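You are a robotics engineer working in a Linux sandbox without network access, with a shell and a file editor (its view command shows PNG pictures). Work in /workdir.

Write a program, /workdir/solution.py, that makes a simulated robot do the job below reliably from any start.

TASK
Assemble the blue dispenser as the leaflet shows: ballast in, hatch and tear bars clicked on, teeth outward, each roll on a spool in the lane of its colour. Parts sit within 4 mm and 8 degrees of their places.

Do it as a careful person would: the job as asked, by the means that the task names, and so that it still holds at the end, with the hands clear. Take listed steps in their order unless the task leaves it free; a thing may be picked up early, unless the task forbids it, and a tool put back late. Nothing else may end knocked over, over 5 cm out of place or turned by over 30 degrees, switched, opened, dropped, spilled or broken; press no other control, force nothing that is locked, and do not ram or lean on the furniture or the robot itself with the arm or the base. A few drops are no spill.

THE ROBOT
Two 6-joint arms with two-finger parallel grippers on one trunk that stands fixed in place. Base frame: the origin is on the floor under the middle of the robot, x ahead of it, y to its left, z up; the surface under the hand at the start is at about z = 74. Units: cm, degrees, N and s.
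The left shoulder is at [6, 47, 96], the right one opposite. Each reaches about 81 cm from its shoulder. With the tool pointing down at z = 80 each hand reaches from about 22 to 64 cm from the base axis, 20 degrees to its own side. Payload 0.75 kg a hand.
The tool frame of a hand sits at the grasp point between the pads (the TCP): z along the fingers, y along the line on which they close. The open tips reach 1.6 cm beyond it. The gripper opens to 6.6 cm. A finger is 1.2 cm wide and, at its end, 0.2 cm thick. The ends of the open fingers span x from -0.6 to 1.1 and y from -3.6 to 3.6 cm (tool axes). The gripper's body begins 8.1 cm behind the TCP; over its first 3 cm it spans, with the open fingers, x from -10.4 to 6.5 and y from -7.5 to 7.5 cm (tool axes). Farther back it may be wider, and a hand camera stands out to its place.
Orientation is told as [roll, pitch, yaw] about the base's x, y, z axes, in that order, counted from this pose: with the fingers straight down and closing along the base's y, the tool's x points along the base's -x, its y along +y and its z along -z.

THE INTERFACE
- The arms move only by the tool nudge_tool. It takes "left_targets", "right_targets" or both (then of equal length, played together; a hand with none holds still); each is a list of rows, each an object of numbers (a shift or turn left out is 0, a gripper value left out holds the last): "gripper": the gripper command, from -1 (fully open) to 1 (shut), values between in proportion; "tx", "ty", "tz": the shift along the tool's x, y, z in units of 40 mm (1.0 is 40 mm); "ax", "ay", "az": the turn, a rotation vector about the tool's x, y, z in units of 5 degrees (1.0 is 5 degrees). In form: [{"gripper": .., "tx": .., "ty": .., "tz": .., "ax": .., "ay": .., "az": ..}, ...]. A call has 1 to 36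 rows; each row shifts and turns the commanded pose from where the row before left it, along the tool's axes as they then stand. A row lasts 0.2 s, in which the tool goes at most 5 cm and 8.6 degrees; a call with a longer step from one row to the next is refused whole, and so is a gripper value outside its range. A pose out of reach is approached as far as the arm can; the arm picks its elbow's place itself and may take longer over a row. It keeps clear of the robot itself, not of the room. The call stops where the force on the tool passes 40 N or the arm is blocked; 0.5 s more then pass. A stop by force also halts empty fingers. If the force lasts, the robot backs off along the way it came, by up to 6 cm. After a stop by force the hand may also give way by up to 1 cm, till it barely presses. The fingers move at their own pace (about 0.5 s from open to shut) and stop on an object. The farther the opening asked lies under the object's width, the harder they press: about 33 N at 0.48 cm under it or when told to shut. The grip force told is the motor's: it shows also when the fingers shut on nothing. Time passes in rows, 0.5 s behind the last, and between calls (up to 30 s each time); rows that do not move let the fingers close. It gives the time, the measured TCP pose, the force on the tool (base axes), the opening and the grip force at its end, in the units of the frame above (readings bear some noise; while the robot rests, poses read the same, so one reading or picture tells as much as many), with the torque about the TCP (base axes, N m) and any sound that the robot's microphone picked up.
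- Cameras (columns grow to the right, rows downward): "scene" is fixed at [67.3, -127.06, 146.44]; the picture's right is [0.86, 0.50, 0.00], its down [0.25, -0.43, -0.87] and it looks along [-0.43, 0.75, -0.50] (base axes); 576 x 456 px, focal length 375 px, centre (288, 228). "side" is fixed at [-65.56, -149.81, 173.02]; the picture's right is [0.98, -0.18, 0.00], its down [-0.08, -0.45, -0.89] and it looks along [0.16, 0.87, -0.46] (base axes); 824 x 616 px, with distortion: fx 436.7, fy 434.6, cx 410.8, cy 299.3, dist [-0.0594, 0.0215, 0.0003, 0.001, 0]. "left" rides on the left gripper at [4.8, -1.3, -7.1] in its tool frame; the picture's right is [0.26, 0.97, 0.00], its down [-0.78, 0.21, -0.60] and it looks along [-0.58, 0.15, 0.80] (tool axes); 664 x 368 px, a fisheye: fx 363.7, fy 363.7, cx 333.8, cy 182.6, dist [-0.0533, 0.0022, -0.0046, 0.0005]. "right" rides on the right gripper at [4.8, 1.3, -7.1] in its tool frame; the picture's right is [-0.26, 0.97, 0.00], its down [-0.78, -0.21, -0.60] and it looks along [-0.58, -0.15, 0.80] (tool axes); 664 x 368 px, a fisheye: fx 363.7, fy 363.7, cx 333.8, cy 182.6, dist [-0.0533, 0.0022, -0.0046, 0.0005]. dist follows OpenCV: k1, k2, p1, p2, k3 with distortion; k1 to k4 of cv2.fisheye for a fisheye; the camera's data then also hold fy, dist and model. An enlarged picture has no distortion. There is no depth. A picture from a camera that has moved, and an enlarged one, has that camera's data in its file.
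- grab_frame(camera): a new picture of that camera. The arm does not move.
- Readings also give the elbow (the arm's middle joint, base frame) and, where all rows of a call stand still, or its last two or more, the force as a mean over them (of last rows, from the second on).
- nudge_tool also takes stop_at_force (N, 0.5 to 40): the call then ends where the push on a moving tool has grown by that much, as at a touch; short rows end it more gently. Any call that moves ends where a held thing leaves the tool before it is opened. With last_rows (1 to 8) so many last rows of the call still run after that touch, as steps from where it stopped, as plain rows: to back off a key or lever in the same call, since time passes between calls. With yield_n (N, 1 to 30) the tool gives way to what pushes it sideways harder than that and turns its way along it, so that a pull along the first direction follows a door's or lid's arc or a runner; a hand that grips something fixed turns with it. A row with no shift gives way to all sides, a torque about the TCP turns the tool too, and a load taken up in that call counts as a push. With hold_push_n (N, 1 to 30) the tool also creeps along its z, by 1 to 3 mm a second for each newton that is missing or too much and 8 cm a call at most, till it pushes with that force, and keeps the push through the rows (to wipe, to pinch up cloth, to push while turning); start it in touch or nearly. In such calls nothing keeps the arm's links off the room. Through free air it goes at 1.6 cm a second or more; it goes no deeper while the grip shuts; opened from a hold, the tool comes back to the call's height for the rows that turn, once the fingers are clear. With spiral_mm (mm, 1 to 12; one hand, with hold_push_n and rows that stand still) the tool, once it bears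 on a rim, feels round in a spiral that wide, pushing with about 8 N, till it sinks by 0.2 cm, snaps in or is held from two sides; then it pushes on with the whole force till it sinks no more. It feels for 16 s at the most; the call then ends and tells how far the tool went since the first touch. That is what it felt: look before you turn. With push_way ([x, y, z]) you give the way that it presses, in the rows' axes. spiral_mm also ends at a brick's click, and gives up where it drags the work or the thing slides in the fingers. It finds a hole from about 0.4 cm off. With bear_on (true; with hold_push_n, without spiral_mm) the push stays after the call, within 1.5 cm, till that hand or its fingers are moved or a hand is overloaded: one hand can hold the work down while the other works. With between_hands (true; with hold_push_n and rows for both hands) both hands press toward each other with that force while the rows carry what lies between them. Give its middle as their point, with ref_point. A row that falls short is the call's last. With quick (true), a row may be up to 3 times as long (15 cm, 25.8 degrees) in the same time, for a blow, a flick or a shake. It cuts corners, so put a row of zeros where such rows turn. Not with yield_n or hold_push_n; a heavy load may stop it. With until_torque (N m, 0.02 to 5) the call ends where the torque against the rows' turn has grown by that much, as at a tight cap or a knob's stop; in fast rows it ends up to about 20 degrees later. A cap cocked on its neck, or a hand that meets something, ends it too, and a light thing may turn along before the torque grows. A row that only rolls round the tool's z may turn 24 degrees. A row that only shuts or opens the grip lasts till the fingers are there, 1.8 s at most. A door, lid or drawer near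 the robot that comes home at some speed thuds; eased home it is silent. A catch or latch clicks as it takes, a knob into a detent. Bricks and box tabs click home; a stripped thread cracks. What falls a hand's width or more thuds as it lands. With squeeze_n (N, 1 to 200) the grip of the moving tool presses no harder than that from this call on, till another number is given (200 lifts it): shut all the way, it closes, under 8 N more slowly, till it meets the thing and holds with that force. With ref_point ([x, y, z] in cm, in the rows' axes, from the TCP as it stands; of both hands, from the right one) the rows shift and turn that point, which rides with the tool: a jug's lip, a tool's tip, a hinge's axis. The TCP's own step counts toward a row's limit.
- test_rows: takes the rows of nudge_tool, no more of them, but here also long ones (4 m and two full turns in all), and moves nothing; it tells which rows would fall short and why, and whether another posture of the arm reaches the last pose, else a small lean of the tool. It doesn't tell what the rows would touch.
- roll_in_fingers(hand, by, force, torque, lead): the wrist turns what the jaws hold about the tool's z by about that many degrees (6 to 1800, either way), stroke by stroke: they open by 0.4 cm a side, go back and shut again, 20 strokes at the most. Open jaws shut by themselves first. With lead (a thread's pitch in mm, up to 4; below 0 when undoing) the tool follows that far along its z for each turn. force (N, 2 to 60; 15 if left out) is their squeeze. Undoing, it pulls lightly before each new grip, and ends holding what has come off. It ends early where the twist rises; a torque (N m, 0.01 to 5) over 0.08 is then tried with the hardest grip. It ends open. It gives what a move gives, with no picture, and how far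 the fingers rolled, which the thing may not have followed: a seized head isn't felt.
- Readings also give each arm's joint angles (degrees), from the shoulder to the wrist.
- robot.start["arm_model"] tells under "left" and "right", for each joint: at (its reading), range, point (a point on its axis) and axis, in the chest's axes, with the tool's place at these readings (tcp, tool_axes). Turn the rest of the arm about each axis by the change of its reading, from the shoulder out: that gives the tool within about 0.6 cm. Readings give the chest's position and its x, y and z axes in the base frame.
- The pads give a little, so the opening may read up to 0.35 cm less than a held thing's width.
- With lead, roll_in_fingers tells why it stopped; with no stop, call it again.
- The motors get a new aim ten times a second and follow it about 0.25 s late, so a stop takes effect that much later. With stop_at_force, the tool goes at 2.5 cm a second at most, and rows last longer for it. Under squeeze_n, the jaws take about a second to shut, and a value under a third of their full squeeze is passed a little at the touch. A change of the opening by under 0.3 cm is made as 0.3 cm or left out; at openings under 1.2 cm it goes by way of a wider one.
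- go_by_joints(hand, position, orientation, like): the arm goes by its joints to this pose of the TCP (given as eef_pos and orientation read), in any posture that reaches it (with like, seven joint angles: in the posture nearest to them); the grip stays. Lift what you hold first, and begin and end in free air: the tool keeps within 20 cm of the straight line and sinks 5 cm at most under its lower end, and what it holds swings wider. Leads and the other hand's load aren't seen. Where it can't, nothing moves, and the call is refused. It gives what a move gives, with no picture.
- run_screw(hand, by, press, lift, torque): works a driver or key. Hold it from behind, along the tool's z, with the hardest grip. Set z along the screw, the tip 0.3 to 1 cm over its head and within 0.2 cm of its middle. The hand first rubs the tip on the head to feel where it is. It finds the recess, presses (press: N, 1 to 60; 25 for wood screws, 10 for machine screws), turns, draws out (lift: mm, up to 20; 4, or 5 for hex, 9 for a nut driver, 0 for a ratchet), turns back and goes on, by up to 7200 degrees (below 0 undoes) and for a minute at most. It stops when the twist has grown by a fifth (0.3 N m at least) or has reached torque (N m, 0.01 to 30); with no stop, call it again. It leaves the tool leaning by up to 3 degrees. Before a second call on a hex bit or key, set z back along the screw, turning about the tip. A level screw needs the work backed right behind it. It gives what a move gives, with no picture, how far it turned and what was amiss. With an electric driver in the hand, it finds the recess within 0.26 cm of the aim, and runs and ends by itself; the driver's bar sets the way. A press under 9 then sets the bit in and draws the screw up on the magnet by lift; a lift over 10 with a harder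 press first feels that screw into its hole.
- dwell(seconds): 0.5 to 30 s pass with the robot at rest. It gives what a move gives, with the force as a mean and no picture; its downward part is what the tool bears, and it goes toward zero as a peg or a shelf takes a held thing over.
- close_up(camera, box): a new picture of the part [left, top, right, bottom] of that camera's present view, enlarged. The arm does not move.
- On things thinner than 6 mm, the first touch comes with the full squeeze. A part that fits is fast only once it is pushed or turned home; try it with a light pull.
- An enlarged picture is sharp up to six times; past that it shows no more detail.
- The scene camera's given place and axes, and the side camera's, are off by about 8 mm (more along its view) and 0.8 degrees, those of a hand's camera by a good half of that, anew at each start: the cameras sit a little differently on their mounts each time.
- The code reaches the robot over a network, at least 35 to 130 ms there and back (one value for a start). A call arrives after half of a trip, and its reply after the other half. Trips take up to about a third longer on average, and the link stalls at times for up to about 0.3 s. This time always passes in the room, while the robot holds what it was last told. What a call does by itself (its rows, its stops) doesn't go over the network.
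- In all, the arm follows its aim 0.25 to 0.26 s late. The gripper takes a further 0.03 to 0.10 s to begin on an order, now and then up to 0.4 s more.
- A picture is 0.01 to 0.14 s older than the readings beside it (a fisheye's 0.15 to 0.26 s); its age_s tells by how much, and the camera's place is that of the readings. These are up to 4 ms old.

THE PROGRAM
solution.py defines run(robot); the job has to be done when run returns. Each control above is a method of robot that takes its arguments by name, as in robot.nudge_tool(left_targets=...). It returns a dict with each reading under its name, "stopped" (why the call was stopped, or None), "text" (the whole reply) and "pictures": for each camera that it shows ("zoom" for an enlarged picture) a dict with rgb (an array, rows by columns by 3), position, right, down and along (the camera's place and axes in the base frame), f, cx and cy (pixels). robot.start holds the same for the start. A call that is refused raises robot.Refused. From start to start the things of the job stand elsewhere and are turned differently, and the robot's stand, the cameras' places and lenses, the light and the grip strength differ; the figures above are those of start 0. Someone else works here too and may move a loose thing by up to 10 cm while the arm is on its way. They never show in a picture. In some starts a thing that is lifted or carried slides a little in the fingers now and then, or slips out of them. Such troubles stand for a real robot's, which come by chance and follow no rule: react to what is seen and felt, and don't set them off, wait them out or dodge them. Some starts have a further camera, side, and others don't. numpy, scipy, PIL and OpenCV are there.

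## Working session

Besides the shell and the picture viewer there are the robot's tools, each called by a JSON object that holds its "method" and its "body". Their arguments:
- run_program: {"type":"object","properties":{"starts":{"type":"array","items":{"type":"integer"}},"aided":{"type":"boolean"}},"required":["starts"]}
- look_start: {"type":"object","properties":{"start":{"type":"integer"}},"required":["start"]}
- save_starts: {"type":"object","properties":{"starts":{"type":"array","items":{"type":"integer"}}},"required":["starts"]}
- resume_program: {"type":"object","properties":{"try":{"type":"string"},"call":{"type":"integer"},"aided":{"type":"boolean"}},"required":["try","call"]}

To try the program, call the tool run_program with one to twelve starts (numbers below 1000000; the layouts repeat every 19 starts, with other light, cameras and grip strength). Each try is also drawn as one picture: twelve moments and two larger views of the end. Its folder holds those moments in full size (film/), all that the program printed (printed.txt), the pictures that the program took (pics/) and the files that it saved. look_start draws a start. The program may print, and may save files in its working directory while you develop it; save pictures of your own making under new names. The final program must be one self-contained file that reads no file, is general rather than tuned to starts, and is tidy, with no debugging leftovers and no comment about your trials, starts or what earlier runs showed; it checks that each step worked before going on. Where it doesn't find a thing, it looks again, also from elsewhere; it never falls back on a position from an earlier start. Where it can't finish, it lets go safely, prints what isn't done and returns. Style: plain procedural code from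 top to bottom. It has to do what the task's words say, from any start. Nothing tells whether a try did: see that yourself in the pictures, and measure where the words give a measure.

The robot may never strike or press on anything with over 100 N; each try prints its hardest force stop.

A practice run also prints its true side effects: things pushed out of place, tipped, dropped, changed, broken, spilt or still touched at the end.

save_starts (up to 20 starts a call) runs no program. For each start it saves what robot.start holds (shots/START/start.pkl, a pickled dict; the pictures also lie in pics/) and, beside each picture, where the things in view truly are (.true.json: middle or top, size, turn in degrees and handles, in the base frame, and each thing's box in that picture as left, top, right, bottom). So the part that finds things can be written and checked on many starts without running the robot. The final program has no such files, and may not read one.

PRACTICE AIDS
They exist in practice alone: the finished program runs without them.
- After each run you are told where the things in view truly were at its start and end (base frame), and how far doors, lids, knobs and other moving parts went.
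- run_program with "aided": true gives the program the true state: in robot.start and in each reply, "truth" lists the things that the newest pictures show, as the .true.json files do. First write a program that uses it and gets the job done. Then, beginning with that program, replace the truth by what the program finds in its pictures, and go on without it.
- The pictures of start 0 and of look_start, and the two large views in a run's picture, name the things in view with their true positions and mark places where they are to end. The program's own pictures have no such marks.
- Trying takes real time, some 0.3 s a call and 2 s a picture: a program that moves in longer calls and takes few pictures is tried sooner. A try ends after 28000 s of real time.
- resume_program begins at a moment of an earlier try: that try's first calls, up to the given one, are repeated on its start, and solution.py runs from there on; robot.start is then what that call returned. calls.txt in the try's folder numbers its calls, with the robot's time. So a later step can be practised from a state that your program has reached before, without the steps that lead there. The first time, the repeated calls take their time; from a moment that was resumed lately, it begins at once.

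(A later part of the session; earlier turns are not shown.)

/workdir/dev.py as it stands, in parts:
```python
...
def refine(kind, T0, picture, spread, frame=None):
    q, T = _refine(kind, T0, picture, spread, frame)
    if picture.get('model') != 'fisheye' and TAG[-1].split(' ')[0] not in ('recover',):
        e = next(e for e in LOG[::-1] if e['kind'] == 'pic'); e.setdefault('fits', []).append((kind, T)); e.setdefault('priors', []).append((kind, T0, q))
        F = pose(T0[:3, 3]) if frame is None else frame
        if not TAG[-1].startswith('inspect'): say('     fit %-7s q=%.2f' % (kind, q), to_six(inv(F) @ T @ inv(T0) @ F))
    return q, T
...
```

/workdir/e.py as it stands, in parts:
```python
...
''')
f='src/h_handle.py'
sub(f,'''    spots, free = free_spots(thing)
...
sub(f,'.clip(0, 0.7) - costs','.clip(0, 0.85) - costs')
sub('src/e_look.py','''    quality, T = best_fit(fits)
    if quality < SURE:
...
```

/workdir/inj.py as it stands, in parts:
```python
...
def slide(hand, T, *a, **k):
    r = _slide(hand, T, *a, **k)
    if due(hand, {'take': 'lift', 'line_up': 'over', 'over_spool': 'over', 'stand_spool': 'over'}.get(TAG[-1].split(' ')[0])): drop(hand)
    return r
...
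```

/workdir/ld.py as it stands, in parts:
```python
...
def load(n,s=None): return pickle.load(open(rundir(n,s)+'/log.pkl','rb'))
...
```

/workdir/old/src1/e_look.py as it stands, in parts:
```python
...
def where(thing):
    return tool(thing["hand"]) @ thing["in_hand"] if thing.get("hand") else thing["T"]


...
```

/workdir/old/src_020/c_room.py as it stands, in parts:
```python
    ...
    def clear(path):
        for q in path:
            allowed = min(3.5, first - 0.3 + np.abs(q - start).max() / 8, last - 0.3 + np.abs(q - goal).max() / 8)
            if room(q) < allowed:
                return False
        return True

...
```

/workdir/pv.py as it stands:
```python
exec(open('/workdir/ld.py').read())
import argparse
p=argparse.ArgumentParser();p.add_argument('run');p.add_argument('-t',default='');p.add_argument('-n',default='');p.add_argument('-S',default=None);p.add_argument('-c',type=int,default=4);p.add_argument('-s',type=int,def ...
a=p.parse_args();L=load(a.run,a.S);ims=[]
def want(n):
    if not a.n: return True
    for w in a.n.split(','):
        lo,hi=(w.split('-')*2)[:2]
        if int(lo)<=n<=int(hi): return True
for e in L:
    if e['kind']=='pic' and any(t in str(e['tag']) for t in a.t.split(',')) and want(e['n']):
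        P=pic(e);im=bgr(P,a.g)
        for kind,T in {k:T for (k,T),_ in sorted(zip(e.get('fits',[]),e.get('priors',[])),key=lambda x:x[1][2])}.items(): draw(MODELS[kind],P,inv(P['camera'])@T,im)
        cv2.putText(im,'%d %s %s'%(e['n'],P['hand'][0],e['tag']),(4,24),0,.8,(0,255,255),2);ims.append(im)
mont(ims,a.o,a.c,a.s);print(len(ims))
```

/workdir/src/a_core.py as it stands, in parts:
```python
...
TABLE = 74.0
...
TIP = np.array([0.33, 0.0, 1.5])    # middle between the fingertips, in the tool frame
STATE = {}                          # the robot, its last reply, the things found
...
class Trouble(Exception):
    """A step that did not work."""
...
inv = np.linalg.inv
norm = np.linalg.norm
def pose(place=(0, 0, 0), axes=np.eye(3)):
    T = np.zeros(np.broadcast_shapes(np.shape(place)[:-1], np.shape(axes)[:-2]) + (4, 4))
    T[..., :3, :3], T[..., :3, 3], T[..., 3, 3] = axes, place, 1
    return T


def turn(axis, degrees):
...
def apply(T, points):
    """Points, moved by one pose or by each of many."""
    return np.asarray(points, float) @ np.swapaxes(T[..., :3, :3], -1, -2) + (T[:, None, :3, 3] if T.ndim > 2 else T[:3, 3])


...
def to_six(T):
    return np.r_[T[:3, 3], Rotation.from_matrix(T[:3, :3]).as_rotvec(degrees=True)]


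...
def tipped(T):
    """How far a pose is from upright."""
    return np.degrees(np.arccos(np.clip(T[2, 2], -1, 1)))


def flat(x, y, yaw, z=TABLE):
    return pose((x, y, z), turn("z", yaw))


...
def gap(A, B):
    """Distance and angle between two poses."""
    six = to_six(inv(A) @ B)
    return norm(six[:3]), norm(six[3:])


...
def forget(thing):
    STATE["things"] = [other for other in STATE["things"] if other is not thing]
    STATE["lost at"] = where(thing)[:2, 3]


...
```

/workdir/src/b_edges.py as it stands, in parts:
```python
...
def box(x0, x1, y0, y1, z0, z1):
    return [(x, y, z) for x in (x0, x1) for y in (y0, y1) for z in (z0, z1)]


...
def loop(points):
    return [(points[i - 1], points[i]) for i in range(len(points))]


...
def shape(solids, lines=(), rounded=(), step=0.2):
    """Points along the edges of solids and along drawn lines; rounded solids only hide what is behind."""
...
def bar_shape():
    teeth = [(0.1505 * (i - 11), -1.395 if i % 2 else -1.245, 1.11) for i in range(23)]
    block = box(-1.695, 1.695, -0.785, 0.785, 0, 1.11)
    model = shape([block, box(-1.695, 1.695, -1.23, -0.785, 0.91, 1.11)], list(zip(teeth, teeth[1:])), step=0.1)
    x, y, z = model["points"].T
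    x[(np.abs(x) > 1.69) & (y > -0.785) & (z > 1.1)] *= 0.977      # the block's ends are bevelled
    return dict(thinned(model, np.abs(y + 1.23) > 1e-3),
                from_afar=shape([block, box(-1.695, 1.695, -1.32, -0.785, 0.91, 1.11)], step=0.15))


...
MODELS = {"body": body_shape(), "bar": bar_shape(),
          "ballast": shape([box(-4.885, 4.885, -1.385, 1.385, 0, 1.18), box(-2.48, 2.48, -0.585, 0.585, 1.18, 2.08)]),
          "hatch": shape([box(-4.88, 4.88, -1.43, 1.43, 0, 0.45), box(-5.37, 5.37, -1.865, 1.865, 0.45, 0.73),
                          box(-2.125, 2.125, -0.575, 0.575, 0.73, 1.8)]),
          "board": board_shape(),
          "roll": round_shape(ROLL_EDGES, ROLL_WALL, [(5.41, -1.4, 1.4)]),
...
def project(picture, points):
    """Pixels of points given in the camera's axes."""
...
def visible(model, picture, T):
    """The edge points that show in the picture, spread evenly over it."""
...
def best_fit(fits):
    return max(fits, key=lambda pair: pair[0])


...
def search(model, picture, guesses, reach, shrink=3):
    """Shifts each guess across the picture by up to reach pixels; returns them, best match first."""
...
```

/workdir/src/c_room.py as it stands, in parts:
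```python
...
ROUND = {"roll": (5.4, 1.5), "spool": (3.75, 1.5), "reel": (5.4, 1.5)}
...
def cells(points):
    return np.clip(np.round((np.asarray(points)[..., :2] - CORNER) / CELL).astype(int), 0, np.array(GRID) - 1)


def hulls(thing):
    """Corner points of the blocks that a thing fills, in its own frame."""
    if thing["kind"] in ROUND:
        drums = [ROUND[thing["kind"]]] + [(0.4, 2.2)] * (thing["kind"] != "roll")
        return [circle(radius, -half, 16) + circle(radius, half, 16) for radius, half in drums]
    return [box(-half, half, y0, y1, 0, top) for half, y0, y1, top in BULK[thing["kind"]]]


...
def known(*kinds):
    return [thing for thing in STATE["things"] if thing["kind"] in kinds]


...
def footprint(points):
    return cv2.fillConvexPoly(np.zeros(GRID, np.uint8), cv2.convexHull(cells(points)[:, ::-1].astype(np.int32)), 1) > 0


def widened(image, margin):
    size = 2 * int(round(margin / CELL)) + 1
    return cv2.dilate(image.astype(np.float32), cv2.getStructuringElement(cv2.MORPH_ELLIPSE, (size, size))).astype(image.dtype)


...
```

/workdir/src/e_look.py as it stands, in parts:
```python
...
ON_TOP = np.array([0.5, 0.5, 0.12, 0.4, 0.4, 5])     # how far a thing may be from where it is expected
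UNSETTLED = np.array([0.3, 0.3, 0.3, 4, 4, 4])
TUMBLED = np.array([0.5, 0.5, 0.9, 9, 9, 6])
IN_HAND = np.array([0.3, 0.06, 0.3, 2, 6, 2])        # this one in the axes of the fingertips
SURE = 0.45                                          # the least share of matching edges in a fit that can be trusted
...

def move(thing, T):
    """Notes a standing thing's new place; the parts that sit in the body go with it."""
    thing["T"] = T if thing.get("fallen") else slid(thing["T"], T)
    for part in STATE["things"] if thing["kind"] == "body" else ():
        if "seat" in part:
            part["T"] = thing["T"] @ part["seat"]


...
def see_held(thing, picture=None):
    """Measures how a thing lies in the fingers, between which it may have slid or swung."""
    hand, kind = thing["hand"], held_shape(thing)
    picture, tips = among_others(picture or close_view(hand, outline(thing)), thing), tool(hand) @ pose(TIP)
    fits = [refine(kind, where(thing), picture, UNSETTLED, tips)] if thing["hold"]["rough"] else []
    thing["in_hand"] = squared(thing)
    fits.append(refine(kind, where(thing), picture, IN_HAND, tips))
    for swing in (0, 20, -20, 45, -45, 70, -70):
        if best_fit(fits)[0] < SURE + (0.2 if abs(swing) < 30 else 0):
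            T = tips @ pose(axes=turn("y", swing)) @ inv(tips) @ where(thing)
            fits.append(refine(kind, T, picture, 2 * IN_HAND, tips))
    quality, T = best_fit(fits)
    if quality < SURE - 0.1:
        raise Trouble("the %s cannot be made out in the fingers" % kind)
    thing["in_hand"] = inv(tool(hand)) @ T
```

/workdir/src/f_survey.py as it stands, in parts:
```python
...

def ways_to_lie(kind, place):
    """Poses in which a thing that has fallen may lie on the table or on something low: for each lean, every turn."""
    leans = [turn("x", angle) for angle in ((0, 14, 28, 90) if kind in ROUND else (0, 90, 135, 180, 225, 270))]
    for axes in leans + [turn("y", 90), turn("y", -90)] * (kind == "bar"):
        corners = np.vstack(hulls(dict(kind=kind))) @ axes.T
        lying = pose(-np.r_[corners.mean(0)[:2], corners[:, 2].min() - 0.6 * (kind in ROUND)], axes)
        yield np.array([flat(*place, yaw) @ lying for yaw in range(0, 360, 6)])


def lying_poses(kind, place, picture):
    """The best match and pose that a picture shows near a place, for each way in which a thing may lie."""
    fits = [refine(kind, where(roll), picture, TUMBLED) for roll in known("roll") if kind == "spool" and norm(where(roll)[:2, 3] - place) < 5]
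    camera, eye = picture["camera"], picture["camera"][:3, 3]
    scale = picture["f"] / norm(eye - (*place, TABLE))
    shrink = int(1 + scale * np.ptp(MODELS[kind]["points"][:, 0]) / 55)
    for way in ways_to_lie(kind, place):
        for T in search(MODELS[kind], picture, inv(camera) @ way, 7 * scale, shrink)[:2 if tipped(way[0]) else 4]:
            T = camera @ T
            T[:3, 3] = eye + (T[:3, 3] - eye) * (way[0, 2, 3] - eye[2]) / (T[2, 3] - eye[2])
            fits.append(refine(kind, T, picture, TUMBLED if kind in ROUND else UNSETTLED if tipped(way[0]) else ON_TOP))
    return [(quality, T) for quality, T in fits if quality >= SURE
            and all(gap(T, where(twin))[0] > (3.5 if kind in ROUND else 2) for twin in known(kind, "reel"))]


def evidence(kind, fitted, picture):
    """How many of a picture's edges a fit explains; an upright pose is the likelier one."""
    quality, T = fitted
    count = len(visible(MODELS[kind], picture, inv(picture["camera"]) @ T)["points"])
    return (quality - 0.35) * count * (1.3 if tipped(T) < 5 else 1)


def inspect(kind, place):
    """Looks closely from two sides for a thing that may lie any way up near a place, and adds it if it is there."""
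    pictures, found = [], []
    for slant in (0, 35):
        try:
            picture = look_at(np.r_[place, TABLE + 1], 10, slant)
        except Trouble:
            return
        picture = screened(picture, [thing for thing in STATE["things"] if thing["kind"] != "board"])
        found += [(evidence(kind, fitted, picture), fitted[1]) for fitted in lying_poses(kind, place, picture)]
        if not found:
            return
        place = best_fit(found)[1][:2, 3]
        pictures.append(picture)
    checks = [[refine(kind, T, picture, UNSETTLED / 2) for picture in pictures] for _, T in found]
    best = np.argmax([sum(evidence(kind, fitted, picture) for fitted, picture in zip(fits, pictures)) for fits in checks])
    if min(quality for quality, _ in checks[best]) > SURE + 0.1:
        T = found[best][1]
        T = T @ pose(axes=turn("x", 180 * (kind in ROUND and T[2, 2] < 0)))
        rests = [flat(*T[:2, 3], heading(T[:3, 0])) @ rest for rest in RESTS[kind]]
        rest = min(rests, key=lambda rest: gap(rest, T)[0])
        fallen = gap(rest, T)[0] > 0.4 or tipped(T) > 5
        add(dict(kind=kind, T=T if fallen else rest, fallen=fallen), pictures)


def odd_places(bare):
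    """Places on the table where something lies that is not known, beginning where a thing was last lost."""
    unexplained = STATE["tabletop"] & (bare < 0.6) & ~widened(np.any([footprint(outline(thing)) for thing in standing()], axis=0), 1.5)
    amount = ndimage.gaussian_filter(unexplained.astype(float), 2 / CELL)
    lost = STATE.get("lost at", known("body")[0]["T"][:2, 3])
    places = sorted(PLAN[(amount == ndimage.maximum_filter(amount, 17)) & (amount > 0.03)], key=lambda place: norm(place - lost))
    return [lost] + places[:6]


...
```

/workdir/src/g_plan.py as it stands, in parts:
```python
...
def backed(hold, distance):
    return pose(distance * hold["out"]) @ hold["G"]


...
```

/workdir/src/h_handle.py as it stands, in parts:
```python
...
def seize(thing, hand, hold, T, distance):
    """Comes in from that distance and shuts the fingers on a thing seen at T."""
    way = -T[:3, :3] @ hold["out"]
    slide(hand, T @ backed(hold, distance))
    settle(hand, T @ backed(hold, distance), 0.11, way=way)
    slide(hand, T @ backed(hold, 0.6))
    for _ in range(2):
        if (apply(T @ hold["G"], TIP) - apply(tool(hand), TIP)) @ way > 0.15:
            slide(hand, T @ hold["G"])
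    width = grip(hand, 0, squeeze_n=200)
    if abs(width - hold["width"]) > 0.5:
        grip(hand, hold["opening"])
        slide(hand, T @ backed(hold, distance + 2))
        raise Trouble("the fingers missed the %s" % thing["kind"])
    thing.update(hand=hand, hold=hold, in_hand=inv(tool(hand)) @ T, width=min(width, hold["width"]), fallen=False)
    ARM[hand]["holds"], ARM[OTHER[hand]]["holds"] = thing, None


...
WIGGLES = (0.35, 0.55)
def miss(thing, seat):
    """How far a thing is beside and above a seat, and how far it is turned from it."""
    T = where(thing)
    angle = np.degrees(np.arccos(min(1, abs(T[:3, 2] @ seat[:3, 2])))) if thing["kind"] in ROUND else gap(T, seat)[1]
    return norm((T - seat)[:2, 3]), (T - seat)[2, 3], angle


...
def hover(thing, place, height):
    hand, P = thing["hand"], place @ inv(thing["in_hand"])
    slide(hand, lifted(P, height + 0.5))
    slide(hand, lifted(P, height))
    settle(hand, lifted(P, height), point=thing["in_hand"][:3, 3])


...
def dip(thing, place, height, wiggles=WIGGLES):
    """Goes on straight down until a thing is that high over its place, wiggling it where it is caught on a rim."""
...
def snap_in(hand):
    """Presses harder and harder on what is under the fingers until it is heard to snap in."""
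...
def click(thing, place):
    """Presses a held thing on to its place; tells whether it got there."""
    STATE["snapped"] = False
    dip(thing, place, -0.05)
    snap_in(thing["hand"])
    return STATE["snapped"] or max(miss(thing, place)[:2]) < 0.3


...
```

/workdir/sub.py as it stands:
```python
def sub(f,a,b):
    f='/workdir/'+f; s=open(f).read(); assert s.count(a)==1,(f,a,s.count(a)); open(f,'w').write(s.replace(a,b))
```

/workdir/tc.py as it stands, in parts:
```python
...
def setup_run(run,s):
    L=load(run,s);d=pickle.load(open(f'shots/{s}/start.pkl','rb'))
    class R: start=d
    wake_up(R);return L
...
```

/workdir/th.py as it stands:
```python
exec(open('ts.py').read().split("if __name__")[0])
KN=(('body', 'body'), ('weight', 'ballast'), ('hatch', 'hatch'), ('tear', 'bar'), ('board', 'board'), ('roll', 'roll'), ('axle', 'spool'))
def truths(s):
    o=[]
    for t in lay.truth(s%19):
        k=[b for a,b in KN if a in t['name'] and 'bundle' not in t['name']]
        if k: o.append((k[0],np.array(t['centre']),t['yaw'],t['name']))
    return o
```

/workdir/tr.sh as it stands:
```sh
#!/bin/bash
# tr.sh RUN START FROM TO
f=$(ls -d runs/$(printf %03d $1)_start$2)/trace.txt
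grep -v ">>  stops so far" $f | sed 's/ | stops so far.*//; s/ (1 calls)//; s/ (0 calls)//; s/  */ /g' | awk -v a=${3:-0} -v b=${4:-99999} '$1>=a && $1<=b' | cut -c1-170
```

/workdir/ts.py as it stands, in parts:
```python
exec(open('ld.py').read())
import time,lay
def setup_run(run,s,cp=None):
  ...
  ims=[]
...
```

View /workdir/v/a.png

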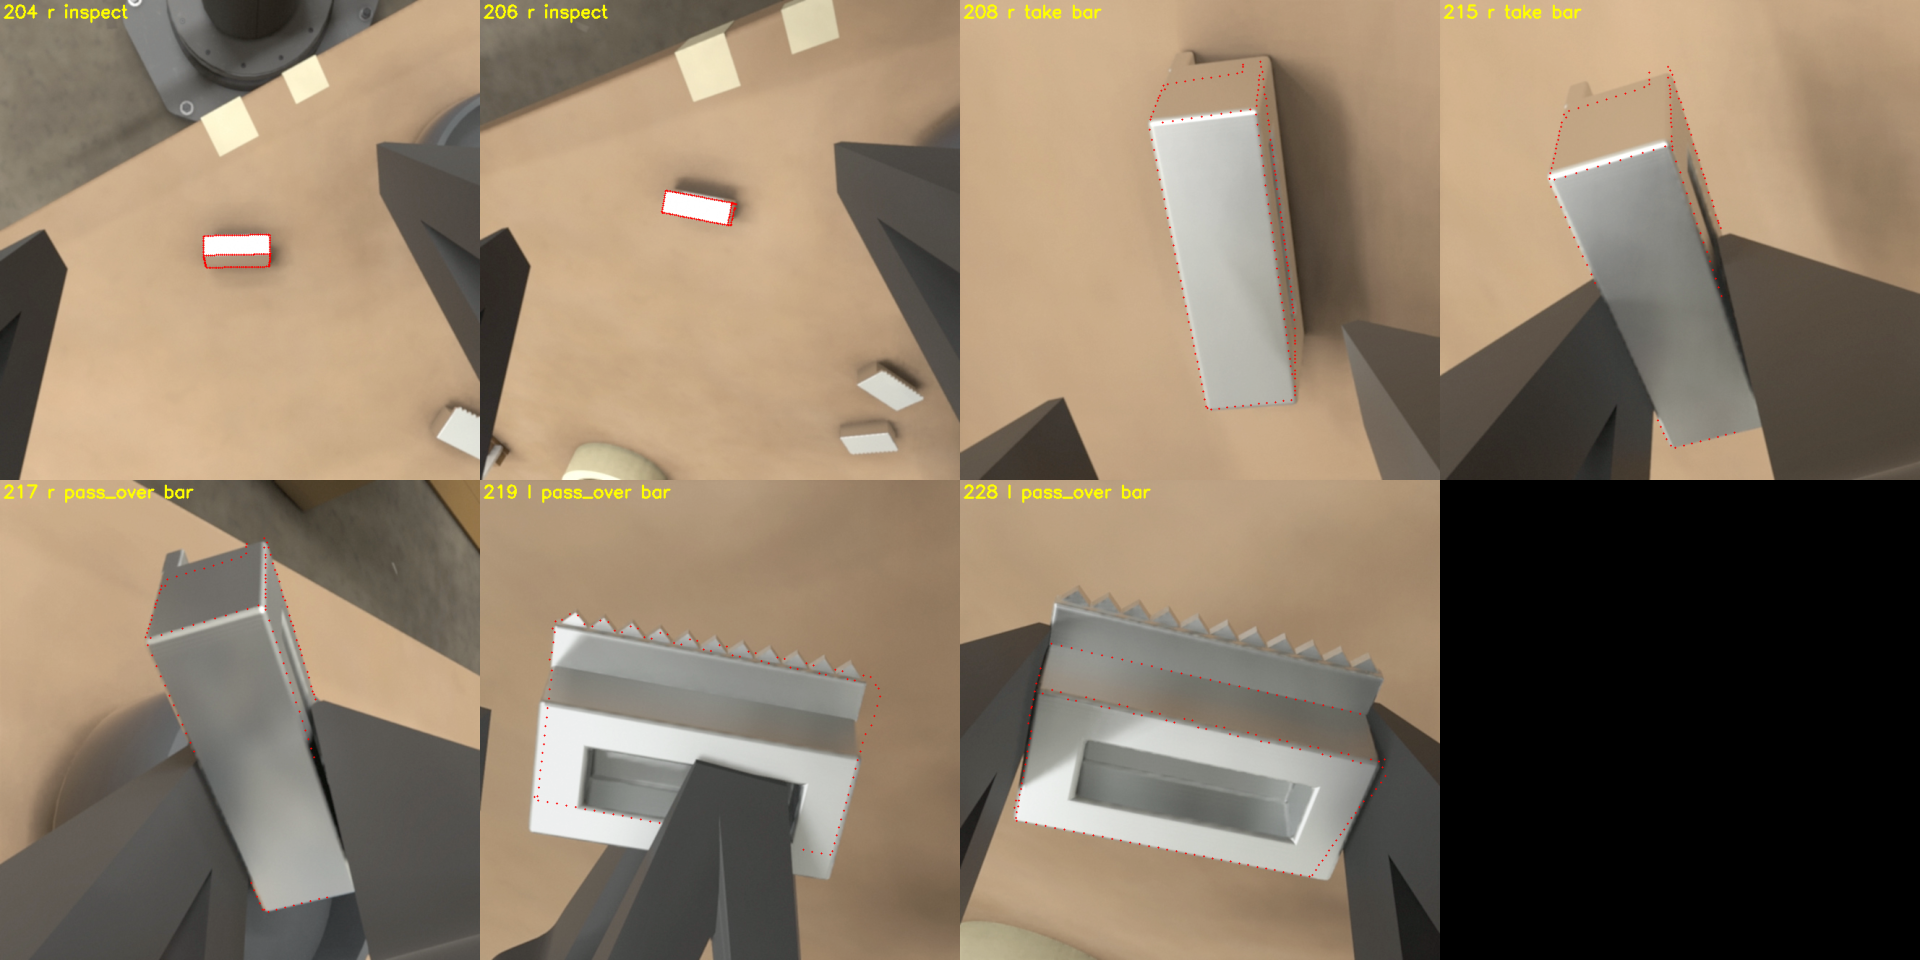

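```bash
cd /workdir && cat > t8.py <<'E'
exec(open('th.py').read())
L=setup_run(32,45);ims=[]
for e in L:
    if e['kind']=='pic' and e['n'] in (228,244,264):
        P=pic(e);T=max(zip(e['priors'],e['fits']),key=lambda x:x[0][2])[1][1] if e['n']!=264 else e['fits'][0][1]
        F=pose((0,0,1.11),turn('y',180));tips=e['tool']@pose(TIP)
        q,T2=best_fit(refine('bar',T@F,P,2*IN_HAND,tips) for _ in range(3));print(q,to_six(inv(tips)@T2))
        # rectify bottom plane
        g=np.stack(np.meshgrid(np.arange(-2,2,.01),np.arange(-1,1,.01)),-1).reshape(-1,2)
        px=project(P,apply(inv(P['camera'])@T2,np.c_[g,np.zeros(len(g))])).reshape(200,400,2).astype(np.float32)
        im=cv2.resize(cv2.remap(bgr(P),px,None,1),None,fx=2,fy=2)
        cv2.rectangle(im,(400-230,200-68),(400+230,200+68),(0,0,255),1);cv2.rectangle(im,(400-339,200-157),(400+339,200+157),(0,255,0),1)
        ims.append(im)
cv2.imwrite('v/a.png',np.vstack(ims))
E
python3 t8.py
```

```text
0.79664594 [-0.47  0.03 -0.98  2.48  1.73 89.66]
0.7506631 [-0.42 -0.   -1.23 -7.01 -2.95 89.12]
0.68393785 [-0.42  0.   -1.27 -6.92 -3.58 88.87]
```

View /workdir/v/a.png

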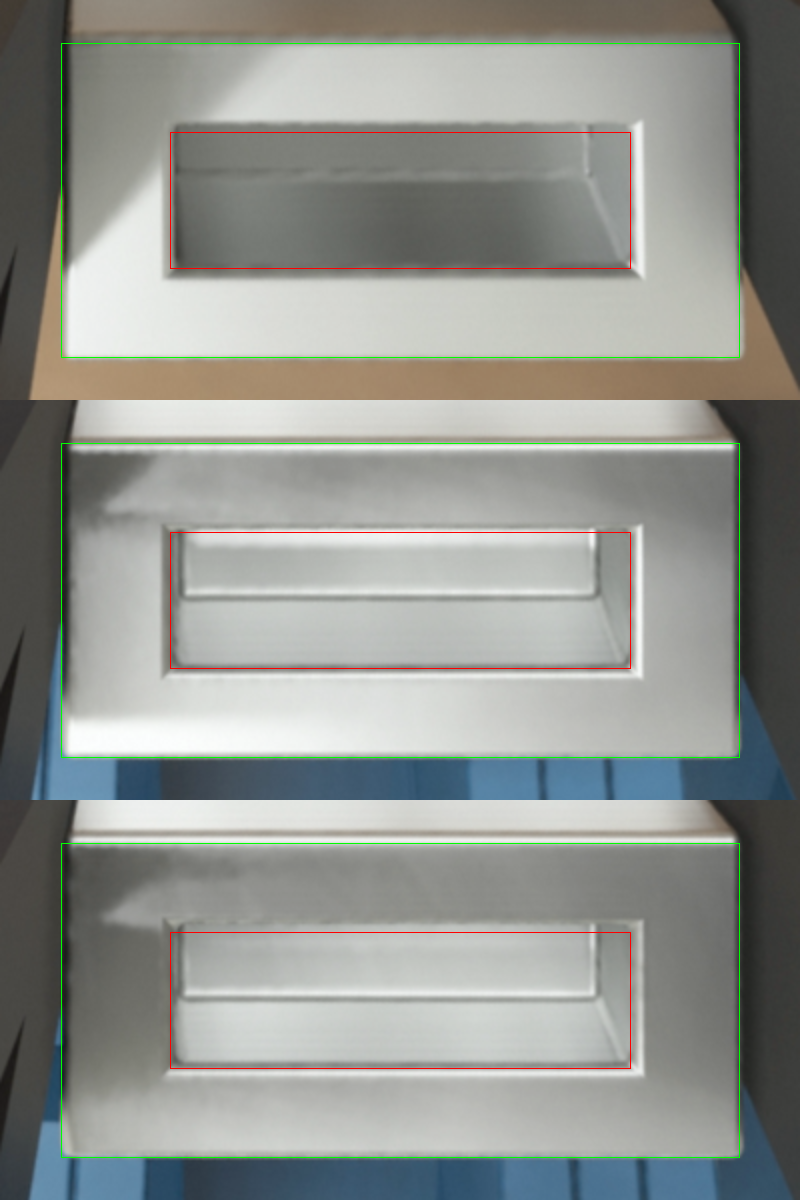

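```bash
cd /workdir && sed -n '4,18p' src/b_edges.py && python3 - <<'E'
from sub import sub
sub('src/b_edges.py', '''    model = shape([block, box(-1.695, 1.695, -1.23, -0.785, 0.91, 1.11)], list(zip(teeth, teeth[1:])), step=0.1)
''', '''    socket = loop([(-1.17, -0.36, 0), (1.17, -0.36, 0), (1.17, 0.36, 0), (-1.17, 0.36, 0)])
    model = shape([block, box(-1.695, 1.695, -1.23, -0.785, 0.91, 1.11)], list(zip(teeth, teeth[1:])) + socket, step=0.1)
''')
sub('src/b_edges.py', "-0.785, 0.91, 1.11)], step=0.15))", "-0.785, 0.91, 1.11)], socket, step=0.15))")
E
cat > t8.py <<'E'
exec(open('th.py').read())
FL=[pose((0,0,1.11),turn('y',180)),pose((0,0,1.11),turn('x',180)),pose(axes=turn('z',180))]
rows=[]
for run,s in eval(sys.argv[1]):
  L=setup_run(run,s)
  for e in L:
    if e['kind']=='pic' and any(k=='bar' and h==e['pic']['hand'] for k,T,h in e['things']) and e.get('fits') and not e['tag'].startswith('line_up'):
        P=pic(e);T=max(((p[2],f[1]) for p,f in zip(e['priors'],e['fits']) if f[0]=='bar'),key=lambda x:x[0])[1]
        tips=e['tool']@pose(TIP)
        fits=[refine('bar',T,P,IN_HAND,tips)]+[refine('bar',T@F,P,2*IN_HAND,tips) for F in FL]
        ev=[(q-.35)*len(visible(MODELS['bar'],P,inv(P['camera'])@T)['points']) for q,T in fits]
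        q=[f[0] for f in fits]
        if max(q[1:])>q[0]-.1 or max(ev[1:])>ev[0]: print(run,s,e['n'],e['tag'],np.array(q),np.array(ev).round(0),flush=True)
        rows.append(q)
print(len(rows),np.mean(rows,0))
E
python3 t8.py "[(32,s) for s in (45,39,47,48,50,51)]" > o1.txt & python3 t8.py "[(32,s) for s in (52,53,56,40,74,57)]+[(31,42),(31,55)]" > o2.txt; wait; cat o1.txt o2.txt
```

```text
def box(x0, x1, y0, y1, z0, z1):
    return [(x, y, z) for x in (x0, x1) for y in (y0, y1) for z in (z0, z1)]


def slab(x0, x1, outline):
    return [(x, y, z) for x in (x0, x1) for y, z in outline]


def loop(points):
    return [(points[i - 1], points[i]) for i in range(len(points))]


def circle(radius, z, count=48):
    return [(radius * np.cos(a), radius * np.sin(a), z) for a in np.arange(count) * 2 * np.pi / count]

32 45 215 take bar [0.66 0.59 0.4  0.67] [37. 33. 10. 40.]
32 45 217 pass_over bar [0.78 0.75 0.38 0.7 ] [50. 56.  5. 45.]
32 45 228 pass_over bar [0.7  0.64 0.6  0.68] [54. 73. 50. 52.]
32 45 244  [0.69 0.63 0.65 0.58] [53. 72. 61. 40.]
32 45 264  [0.75 0.42 0.76 0.73] [42. 11. 42. 34.]
32 45 290  [0.53 0.58 0.59 0.75] [45. 22. 32. 39.]
32 45 396 take bar [0.7  0.64 0.63 0.59] [67. 40. 35. 48.]
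32 45 398 pass_over bar [0.81 0.76 0.69 0.71] [96. 54. 47. 76.]
32 39 163 take bar [0.68 0.47 0.84 0.82] [51. 16. 41. 33.]
32 48 184 take bar [0.68 0.35 0.6  0.46] [52.  1. 25. 17.]
38 [0.8  0.41 0.44 0.46]
32 74 273 take bar [0.76 0.84 0.65 0.85] [59. 50. 42. 49.]
31 55 380 take bar [0.83 0.86 0.85 0.9 ] [71. 47. 46. 50.]
30 [0.83 0.45 0.37 0.5 ]
```

```bash
cd /workdir && python3 pv.py 32 -S 39 -n 323-327 -c 2 -s 700; sed -n '/^def viewpoints/,/^def find_body/p' src/d_calib.py; cat bi.py
```

```text
2
def viewpoints(hand, point, distance, slant=0, fuss=1.0):
    """Yields tool poses from which the hand's camera has a free view of a point, the easiest first."""
    arm, ground = ARM[hand], heights(2.5)
    angles = STATE["random"].uniform((-180, 0, -180), (180, 60, 180), (4000, 3))
    axes = Rotation.from_euler("ZYZ", angles, degrees=True).as_matrix() @ DOWN
    rays = axes @ arm["mount"][:3, :3] @ (0, -0.15, 0.99)
    poses = pose(np.asarray(point) - distance * rays - axes @ arm["mount"][:3, 3], axes)
    effort = np.nan_to_num(norm(backward(hand, poses) - arm["q"], axis=1)) / 120
    costs = strain(hand, poses) + fuss * (effort + ((np.degrees(np.arccos(-rays[:, 2].clip(-1, 1))) - slant) / 12) ** 2)
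    own, walls = hand_points(OPEN, arm["holds"]), heights(0.0)
    for i in np.argsort(costs)[:np.sum(costs < 25)]:
        line = point - np.linspace(0.4, 1, 12)[:, None] * distance * rays[i]
        if headroom(apply(poses[i], own), ground) > 3.5 and headroom(line, walls) > 0:
            yield poses[i]


def go_and_see(hand, point, distance, slant=0):
    """Points the hand's camera at a point, with empty fingers out of its way; tells whether it could."""
    park(OTHER[hand])
    for T in itertools.islice(viewpoints(hand, point, distance, slant), 12):
        if route(hand, ARM[hand]["q"], joints_for(hand, T), ARM[hand]["opening"]):
            travel(hand, T)
            if not ARM[hand]["holds"] and ARM[hand]["opening"] < OPEN - 0.5:
                grip(hand, OPEN)
            return True
    return False


def look_at(point, size=7, slant=15):
    """An enlarged picture of a place on the table, from whichever hand gets a view of it."""
    for hand in sorted(HANDS, key=lambda hand: (bool(ARM[hand]["holds"]), norm(SHOULDER[hand] - point))):
        if go_and_see(hand, point, 24, slant) or go_and_see(hand, point, 34, slant):
            return close_view(hand, point + circle(size, 0, 12))
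    raise Trouble("no camera gets a view of a place on the table")


def find_body():
exec(open('th.py').read())
cases=pickle.load(open('insp.pkl','rb'))
sel=[i for i in range(len(cases)) if i%2==int(sys.argv[1])] if len(sys.argv)==2 else list(map(int,sys.argv[2:]))
for i in sel:
    c=cases[i];DBG=[];E=list(c['E'])
    STATE.clear();STATE.update(random=np.random.default_rng(0),things=[dict(kind=k,T=T) for k,T,h in E[0]['things']])
    def look_at(*a):
        if not E: raise Trouble('second')
        return pic(E.pop(0))
    n=len(STATE['things']);t0=time.time()
    try: inspect(c['kind'],c['place'])
    except Trouble: print(i,c['s'],c['n'],c['kind'],'wants second');continue
    if not DBG: 
        if c['truth'] and norm(np.array(c['truth'][0]['centre'][:2])-c['place'])<7: print(i,c['s'],c['n'],c['kind'],'none; near truth')
        continue
    D=sorted(DBG[0],key=lambda d:-d[0]);b=D[0];o=[d for d in D if abs(tipped(d[3])-tipped(b[3]))>20 or gap(d[3],b[3])[0]>1 or (c['kind']=='bar' and gap(d[3],b[3])[1]>30)][:1]
    t=c['truth'][0] if c['truth'] else None
    err=norm(np.array(t['centre'][:2])-b[3][:2,3]) if t else 99
    print(i,c['s'],c['n'],c['kind'],'ADD' if len(STATE['things'])>n else 'no ','TRUE' if err<1.8 else 'false',b[:3],'tip %.0f/%s yaw %.0f/%s z %.1f'%(tipped(b[3]),t and t['tilt'],heading(b[3][:3,0]),t and t['yaw'],b[3][2,3]),'next',[(*d[:3],round(tipped(d[3]))) for d in o],'%.0fs'%(time.time()-t0),flush=True)
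```

View /workdir/v/a.png

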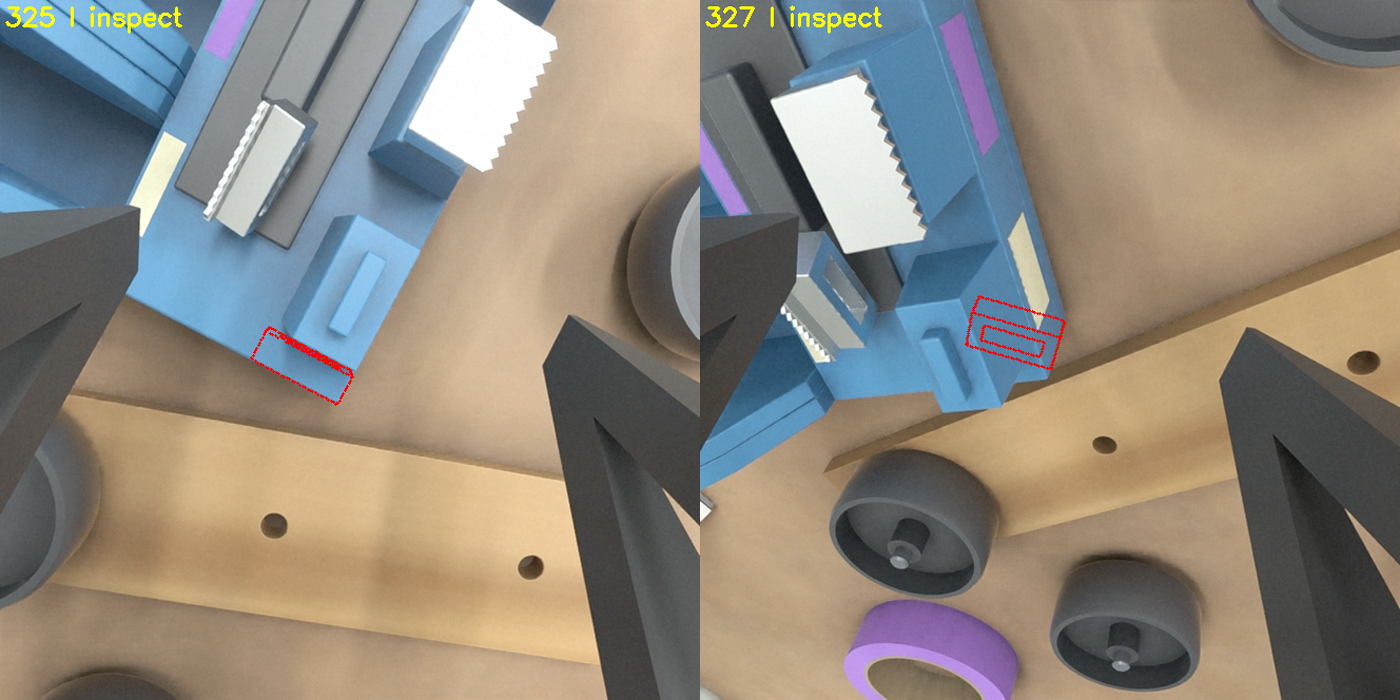

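```bash
cd /workdir && python3 - <<'E'
from sub import sub
sub('src/f_survey.py', '''def ways_to_lie(kind, place):
    """Poses in which a thing that has fallen may lie on the table or on something low: for each lean, every turn."""
    leans = [turn("x", angle) for angle in ((0, 14, 28, 90) if kind in ROUND else (0, 90, 135, 180, 225, 270))]
    for axes in leans + [turn("y", 90), turn("y", -90)] * (kind == "bar"):
''', '''def ways_to_lie(kind, place, level):
    """Poses in which a thing that has fallen may lie on a level or on something low: for each lean, every turn."""
    angles = (0, 14, 28, 90) if kind in ROUND else (0, 62, 180, 270) if kind == "bar" else (0, 90, 135, 180, 225, 270)
    for axes in [turn("x", angle) for angle in angles] + [turn("y", 90), turn("y", -90)] * (kind == "bar"):
''')
sub('src/f_survey.py', "flat(*place, yaw) @ lying", "flat(*place, yaw, level) @ lying")
sub('src/f_survey.py', '''    for way in ways_to_lie(kind, place):
        for T in search(MODELS[kind], picture, inv(camera) @ way, 7 * scale, shrink)[:2 if tipped(way[0]) else 4]:
            T = camera @ T
            T[:3, 3] = eye + (T[:3, 3] - eye) * (way[0, 2, 3] - eye[2]) / (T[2, 3] - eye[2])
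            fits.append(refine(kind, T, picture, TUMBLED if kind in ROUND else UNSETTLED if tipped(way[0]) else ON_TOP))
''', '''    on_deck = footprint(deck())
    for level in [TABLE] + [deck()[0, 2]] * bool(widened(on_deck, 7)[tuple(cells(place))]):
        for way in ways_to_lie(kind, place, level):
            spread = TUMBLED if kind in ROUND else UNSETTLED if tipped(way[0]) or level > TABLE else ON_TOP
            for T in search(MODELS[kind], picture, inv(camera) @ way, 7 * scale, shrink)[:2 if tipped(way[0]) else 4]:
                T = camera @ T
                T[:3, 3] = eye + (T[:3, 3] - eye) * (way[0, 2, 3] - eye[2]) / (T[2, 3] - eye[2])
                if on_deck[tuple(cells(T[:3, 3]))] == (level > TABLE):
                    fits.append(refine(kind, T, picture, spread))
''')
sub('src/f_survey.py', '''def lying_poses(''', '''def deck():
    """The corners of the flat part of the body between its posts and its lanes."""
    body = known("body")[0]
    return apply(body["T"], hulls(body)[0][1::2])


def lying_poses(''')
sub('src/f_survey.py', '''def evidence(kind, fitted, picture):
    """How many of a picture's edges a fit explains; an upright pose is the likelier one."""
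    quality, T = fitted
    count = len(visible(MODELS[kind], picture, inv(picture["camera"]) @ T)["points"])
    return (quality - 0.35) * count * (1.3 if tipped(T) < 5 else 1)


''', '')
sub('src/e_look.py', '''def move(thing, T):''', '''def evidence(kind, fitted, picture):
    """How many of a picture's edges a fit explains."""
    quality, T = fitted
    return (quality - 0.35) * len(visible(MODELS[kind], picture, inv(picture["camera"]) @ T)["points"])


def move(thing, T):''')
sub('src/f_survey.py', '''    pictures, found = [], []
    for slant in (0, 35):
        try:
            picture = look_at(np.r_[place, TABLE + 1], 10, slant)
''', '''    pictures, found, point = [], [], np.r_[place, TABLE + 1]
    for slant in (0, 35):
        try:
            picture = look_at(point, 10, slant)
''')
sub('src/f_survey.py', '''in lying_poses(kind, place, picture)]
        if not found:
            return
        place = best_fit(found)[1][:2, 3]
''', '''in lying_poses(kind, point[:2], picture)]
        if not found:
            return
        point = best_fit(found)[1][:3, 3]
''')
sub('src/f_survey.py', '''    best = np.argmax([sum(evidence(kind, fitted, picture) for fitted, picture in zip(fits, pictures)) for fits in checks])
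    if min(quality for quality, _ in checks[best]) > SURE + 0.1:
''', '''    totals = np.array([sum(evidence(kind, fitted, picture) for fitted, picture in zip(fits, pictures)) for fits in checks])
    best = np.argmax(totals * [1.3 if tipped(T) < 5 else 1 for _, T in found])
    if totals[best] > 25 and min(quality for quality, _ in checks[best]) > SURE + 0.1:
''')
sub('src/f_survey.py', "fallen=fallen), pictures)", "fallen=fallen, tumbled=True), pictures)")
sub('src/f_survey.py', "    return [lost] + places[:6]", "    return [lost] + places[:6] + [deck().mean(0)[:2]]")
sub('src/e_look.py', '''        raise Trouble("the %s cannot be made out in the fingers" % kind)
''', '''        raise Trouble("the %s cannot be made out in the fingers" % kind)
    for axis in "xy" if kind == "bar" and thing.get("tumbled") and not thing["hold"]["rough"] else "":
        flipped = refine(kind, T @ pose((0, 0, 1.11), turn(axis, 180)), picture, 2 * IN_HAND, tips)
        if evidence(kind, flipped, picture) > 1.15 * evidence(kind, (quality, T), picture):
            raise Trouble("the bar is upside down in the fingers")
''')
sub('src/h_handle.py', '''        slide(hand, T @ backed(hold, distance + 2))
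        raise''', '''        slide(hand, T @ backed(hold, distance + 2))
        if not thing.get("hand"):
            forget(thing)
        raise''')
sub('src/h_handle.py', '''    """Presses a held thing on to its place; tells whether it got there."""
    STATE["snapped"] = False
    dip(thing, place, -0.05)
    snap_in(thing["hand"])
    return STATE["snapped"] or max(miss(thing, place)[:2]) < 0.3
''', '''    """Sets a held thing on its place, aiming against the hand's drift if it lands beside it, and presses it on;
    tells whether it got there."""
    STATE["snapped"], aim = False, place
    for _ in range(3):
        dip(thing, aim, -0.05, WIGGLES[:1])
        if max(miss(thing, place)[:2]) < 0.44:
            snap_in(thing["hand"])
            if not STATE["snapped"]:
                see_held(thing)
            return STATE["snapped"] or np.all(np.abs(miss(thing, place)) < (0.35, 0.38, 12))
        aim = pose((place - where(thing))[:3, 3].clip(-0.25, 0.25) * (0.5, 0.5, 0)) @ aim
        hover(thing, aim, 0.9)
    return False
''')
E
cat > bi.py <<'E'
exec(open('th.py').read())
import inspect as _i
src=open('src/f_survey.py').read();src=src[src.index('def inspect'):src.index('def odd_places')].replace('    if totals[best] >','    DBG.append((totals,[[round(float(q),2) for q,_ in f] for f in checks],found,best))\n    if totals[best] >');exec(src)
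cases=pickle.load(open('insp.pkl','rb'))
for run,s,ns in ((32,39,(325,327)),(32,45,(204,206)),(32,45,range(326,400)),(31,55,range(259,264))):
    E=[e for e in load(run,s) if e['kind']=='pic' and e['n'] in ns and e['tag'].startswith('inspect')][:2]
    c=E[0]['pic']['camera'];p=(c[:3,3]+c[:3,2]*(75-c[2,3])/c[2,2])[:2];kind='bar' if s!=55 else 'hatch'
    cases.append(dict(E=E,kind=kind,place=p,s=s,n=E[0]['n'],truth=sorted([t for t in E[0]['truth'] if ('tear' if kind=='bar' else kind) in t['name']],key=lambda t:norm(np.array(t['centre'][:2])-p))))
sel=[i for i in range(len(cases)) if i%2==int(sys.argv[1])] if len(sys.argv)==2 else list(map(int,sys.argv[2:]))
for i in sel:
    c=cases[i];DBG=[];E=list(c['E'])
    STATE.clear();STATE.update(random=np.random.default_rng(0),things=[dict(kind=k,T=T) for k,T,h in E[0]['things']])
    def look_at(*a):
        if not E: raise Trouble('second')
        return pic(E.pop(0))
    n=len(STATE['things']);t0=time.time()
    inspect(c['kind'],c['place'])
    if not DBG: 
        if c['truth'] and norm(np.array(c['truth'][0]['centre'][:2])-c['place'])<7: print(i,c['s'],c['n'],c['kind'],'none; near truth')
        continue
    tot,qs,found,b=DBG[0];T=found[b][1]
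    o=[(round(tot[j]),round(tipped(found[j][1]))) for j in np.argsort(-tot) if abs(tipped(found[j][1])-tipped(T))>20 or gap(found[j][1],T)[0]>1 or (c['kind']=='bar' and gap(found[j][1],T)[1]>30)][:1]
    t=c['truth'][0] if c['truth'] else None
    err=norm(np.array(t['centre'][:2])-T[:2,3]) if t else 99
    print(i,c['s'],c['n'],c['kind'],'ADD' if len(STATE['things'])>n else 'no ','TRUE' if err<1.8 else 'false',round(tot[b]),qs[b],'tip %.0f/%s z %.1f'%(tipped(T),t and t['tilt'],T[2,3]),'next',o,'%.0fs'%(time.time()-t0),flush=True)
E
python3 bi.py 0 > o1.txt 2>&1 & python3 bi.py 1 > o2.txt 2>&1; wait; sort -n o1.txt o2.txt
```

```text
Still running in the background as job /tmp/bash_jobs.1000/14461f533b00 (pid 9156).
```

```bash
cd /workdir && for s in 45 53 74 57 56; do echo "== $s"; ./tr.sh 32 $s 330 900 | grep "!!\|=====" | cut -c1-90; done; ./tr.sh 32 57 0 330 | grep -B8 "!! seize" | cut -c1-110; sort -n o1.txt o2.txt
```

```text
== 45
 349 !! take the bar slipped out of the fingers
 423 ===== fit_bar real 2485 clock 1111.5
 469 ===== fit_bar real 2749 clock 1228.4
 523 ===== fit_roll real 3066 clock 1357.2
 533 !! take the roll slipped out of the fingers
 533 !! slip_on the roll slipped out of the fingers
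 665 ===== fit_roll real 3985 clock 1730.1
 674 !! peek the roll slipped out of the fingers
 674 !! peek the roll slipped out of the fingers
 674 !! slip_on the roll slipped out of the fingers
== 53
 390 ===== fit_roll real 1813 clock 838.2
 471 !! slip_on the roll does not go over the spool
== 74
 360 !! peek the spool is not where it was
 360 !! peek the spool is not where it was
 360 !! slip_on the spool is not where it was
 490 ===== fit_roll real 2561 clock 1266.6
 592 ===== fit_roll real 2992 clock 1472.2
== 57
 345 ===== fit_roll real 1655 clock 773.0
 415 ===== fit_roll real 2035 clock 922.3
== 56
 381 ===== fit_roll real 1778 clock 816.0
 384 !! take the roll is not where it was
 384 !! slip_on the roll is not where it was
 144 fit bar q=0.89 [ 0. -0.01 0.03 -0.39 -0.16 -0.1 ]
 144 CHECKPOINT
 144 ===== fit_bar real 713 clock 305.3
 144 plan (2.40 (1.27 right w3.4/t26 0) place 0)
 144 take bar (1.27 right w3.4/t26 0)
 146 fit bar q=0.73 [ 0.28 -0.08 0.01 0.21 0.01 2.77]
 146 fit bar q=0.38 [ 0.33 -0.13 0.1 0.04 -0.04 2.9 ]
 149 settle 0.05 (2 calls)
 154 !! seize the fingers missed the bar
0 21 125 hatch ADD TRUE 248 [0.97, 0.83] tip 0/0 z 74.0 next [(78, 176)] 43s
1 21 202 bar none; near truth
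2 21 204 bar none; near truth
3 21 206 bar none; near truth
5 21 212 bar no  false 18 [0.62, 0.0] tip 61/0 z 75.1 next [(5, 89)] 8s
8 21 220 bar ADD false 66 [0.75, 0.86] tip 0/0 z 74.0 next [(58, 76)] 14s
9 21 311 bar ADD TRUE 156 [0.79, 0.94] tip 0/0 z 74.0 next [(122, 0)] 28s
10 21 625 roll ADD TRUE 544 [1.0, 1.0] tip 0/0 z 76.6 next [] 38s
11 21 629 spool ADD TRUE 484 [0.93, 0.88] tip 0/0 z 76.7 next [(319, 6)] 49s
12 22 141 hatch ADD TRUE 103 [0.98, 0.77] tip 0/0 z 74.0 next [(76, 178)] 28s
13 22 707 roll ADD TRUE 373 [0.98, 0.97] tip 0/0 z 76.7 next [] 31s
14 22 711 spool ADD TRUE 280 [0.98, 0.82] tip 5/5 z 77.3 next [(78, 27)] 32s
15 23 114 ballast ADD TRUE 104 [0.98, 0.86] tip 0/0 z 74.0 next [(55, 176)] 21s
16 25 238 bar ADD TRUE 74 [0.77, 0.78] tip 0/0 z 74.0 next [(51, 62)] 9s
17 25 276 bar ADD TRUE 158 [0.79, 0.92] tip 0/0 z 74.1 next [(107, 0)] 30s
20 25 551 roll none; near truth
21 25 555 spool no  false 17 [0.0, 0.69] tip 5/90 z 76.7 next [(1, 11)] 15s
25 25 570 roll no  false 59 [0.58, 0.5] tip 104/90 z 79.4 next [(56, 100)] 24s
26 25 606 roll no  false 42 [0.48, 0.48] tip 97/90 z 79.8 next [] 19s
27 25 610 spool no  false 23 [0.49, 0.25] tip 86/90 z 78.2 next [(2, 58)] 36s
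28 25 647 roll no  false -35 [0.17, 0.52] tip 33/90 z 80.0 next [(-61, 43)] 19s
29 25 653 spool no  false -42 [0.16, 0.74] tip 79/90 z 79.9 next [(-71, 97)] 25s
30 25 658 roll no  false 75 [0.54, 0.62] tip 93/90 z 80.9 next [(47, 86)] 23s
31 25 662 spool ADD false 118 [0.73, 0.88] tip 84/90 z 80.2 next [(80, 89)] 36s
32 25 699 roll no  false 20 [0.23, 0.78] tip 35/90 z 80.2 next [(5, 36)] 20s
33 25 705 spool no  false -66 [0.14, 0.54] tip 72/90 z 78.4 next [(-106, 98)] 28s
34 25 711 roll no  false -18 [0.25, 0.47] tip 48/90 z 79.5 next [(-35, 48)] 23s
35 25 717 spool no  false -127 [0.49, 0.05] tip 102/90 z 79.4 next [] 23s
36 25 720 roll none; near truth
37 25 724 spool no  false 29 [0.51, 0.7] tip 33/90 z 78.0 next [(23, 6)] 23s
40 25 766 roll no  false -23 [0.22, 0.69] tip 36/90 z 78.9 next [(-32, 36)] 28s
43 25 781 roll no  false 50 [0.54, 0.5] tip 105/90 z 80.0 next [] 22s
44 26 235 bar none; near truth
45 26 303 bar no  false 48 [0.44, 0.73] tip 2/0 z 77.8 next [(44, 4)] 31s
46 26 341 bar ADD TRUE 157 [0.76, 0.9] tip 0/0 z 74.0 next [(108, 0)] 41s
47 26 710 spool none; near truth
48 26 712 roll none; near truth
49 26 714 spool none; near truth
50 26 718 roll ADD TRUE 433 [0.97, 0.8] tip 7/7 z 76.1 next [(-24, 17)] 25s
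51 26 722 spool ADD TRUE 150 [0.68, 0.66] tip 5/173 z 78.1 next [(86, 17)] 33s
52 27 137 hatch ADD TRUE 102 [1.0, 0.91] tip 0/0 z 74.0 next [(74, 136)] 31s
53 28 111 ballast none; near truth
54 28 113 ballast none; near truth
55 28 117 ballast none; near truth
56 28 155 ballast ADD TRUE 189 [0.98, 0.91] tip 0/0 z 74.0 next [(64, 96)] 32s
57 29 250 bar ADD TRUE 104 [0.78, 0.97] tip 0/0 z 74.0 next [(51, 58)] 20s
58 29 352 roll ADD TRUE 486 [0.99, 0.98] tip 5/0 z 76.9 next [] 45s
```

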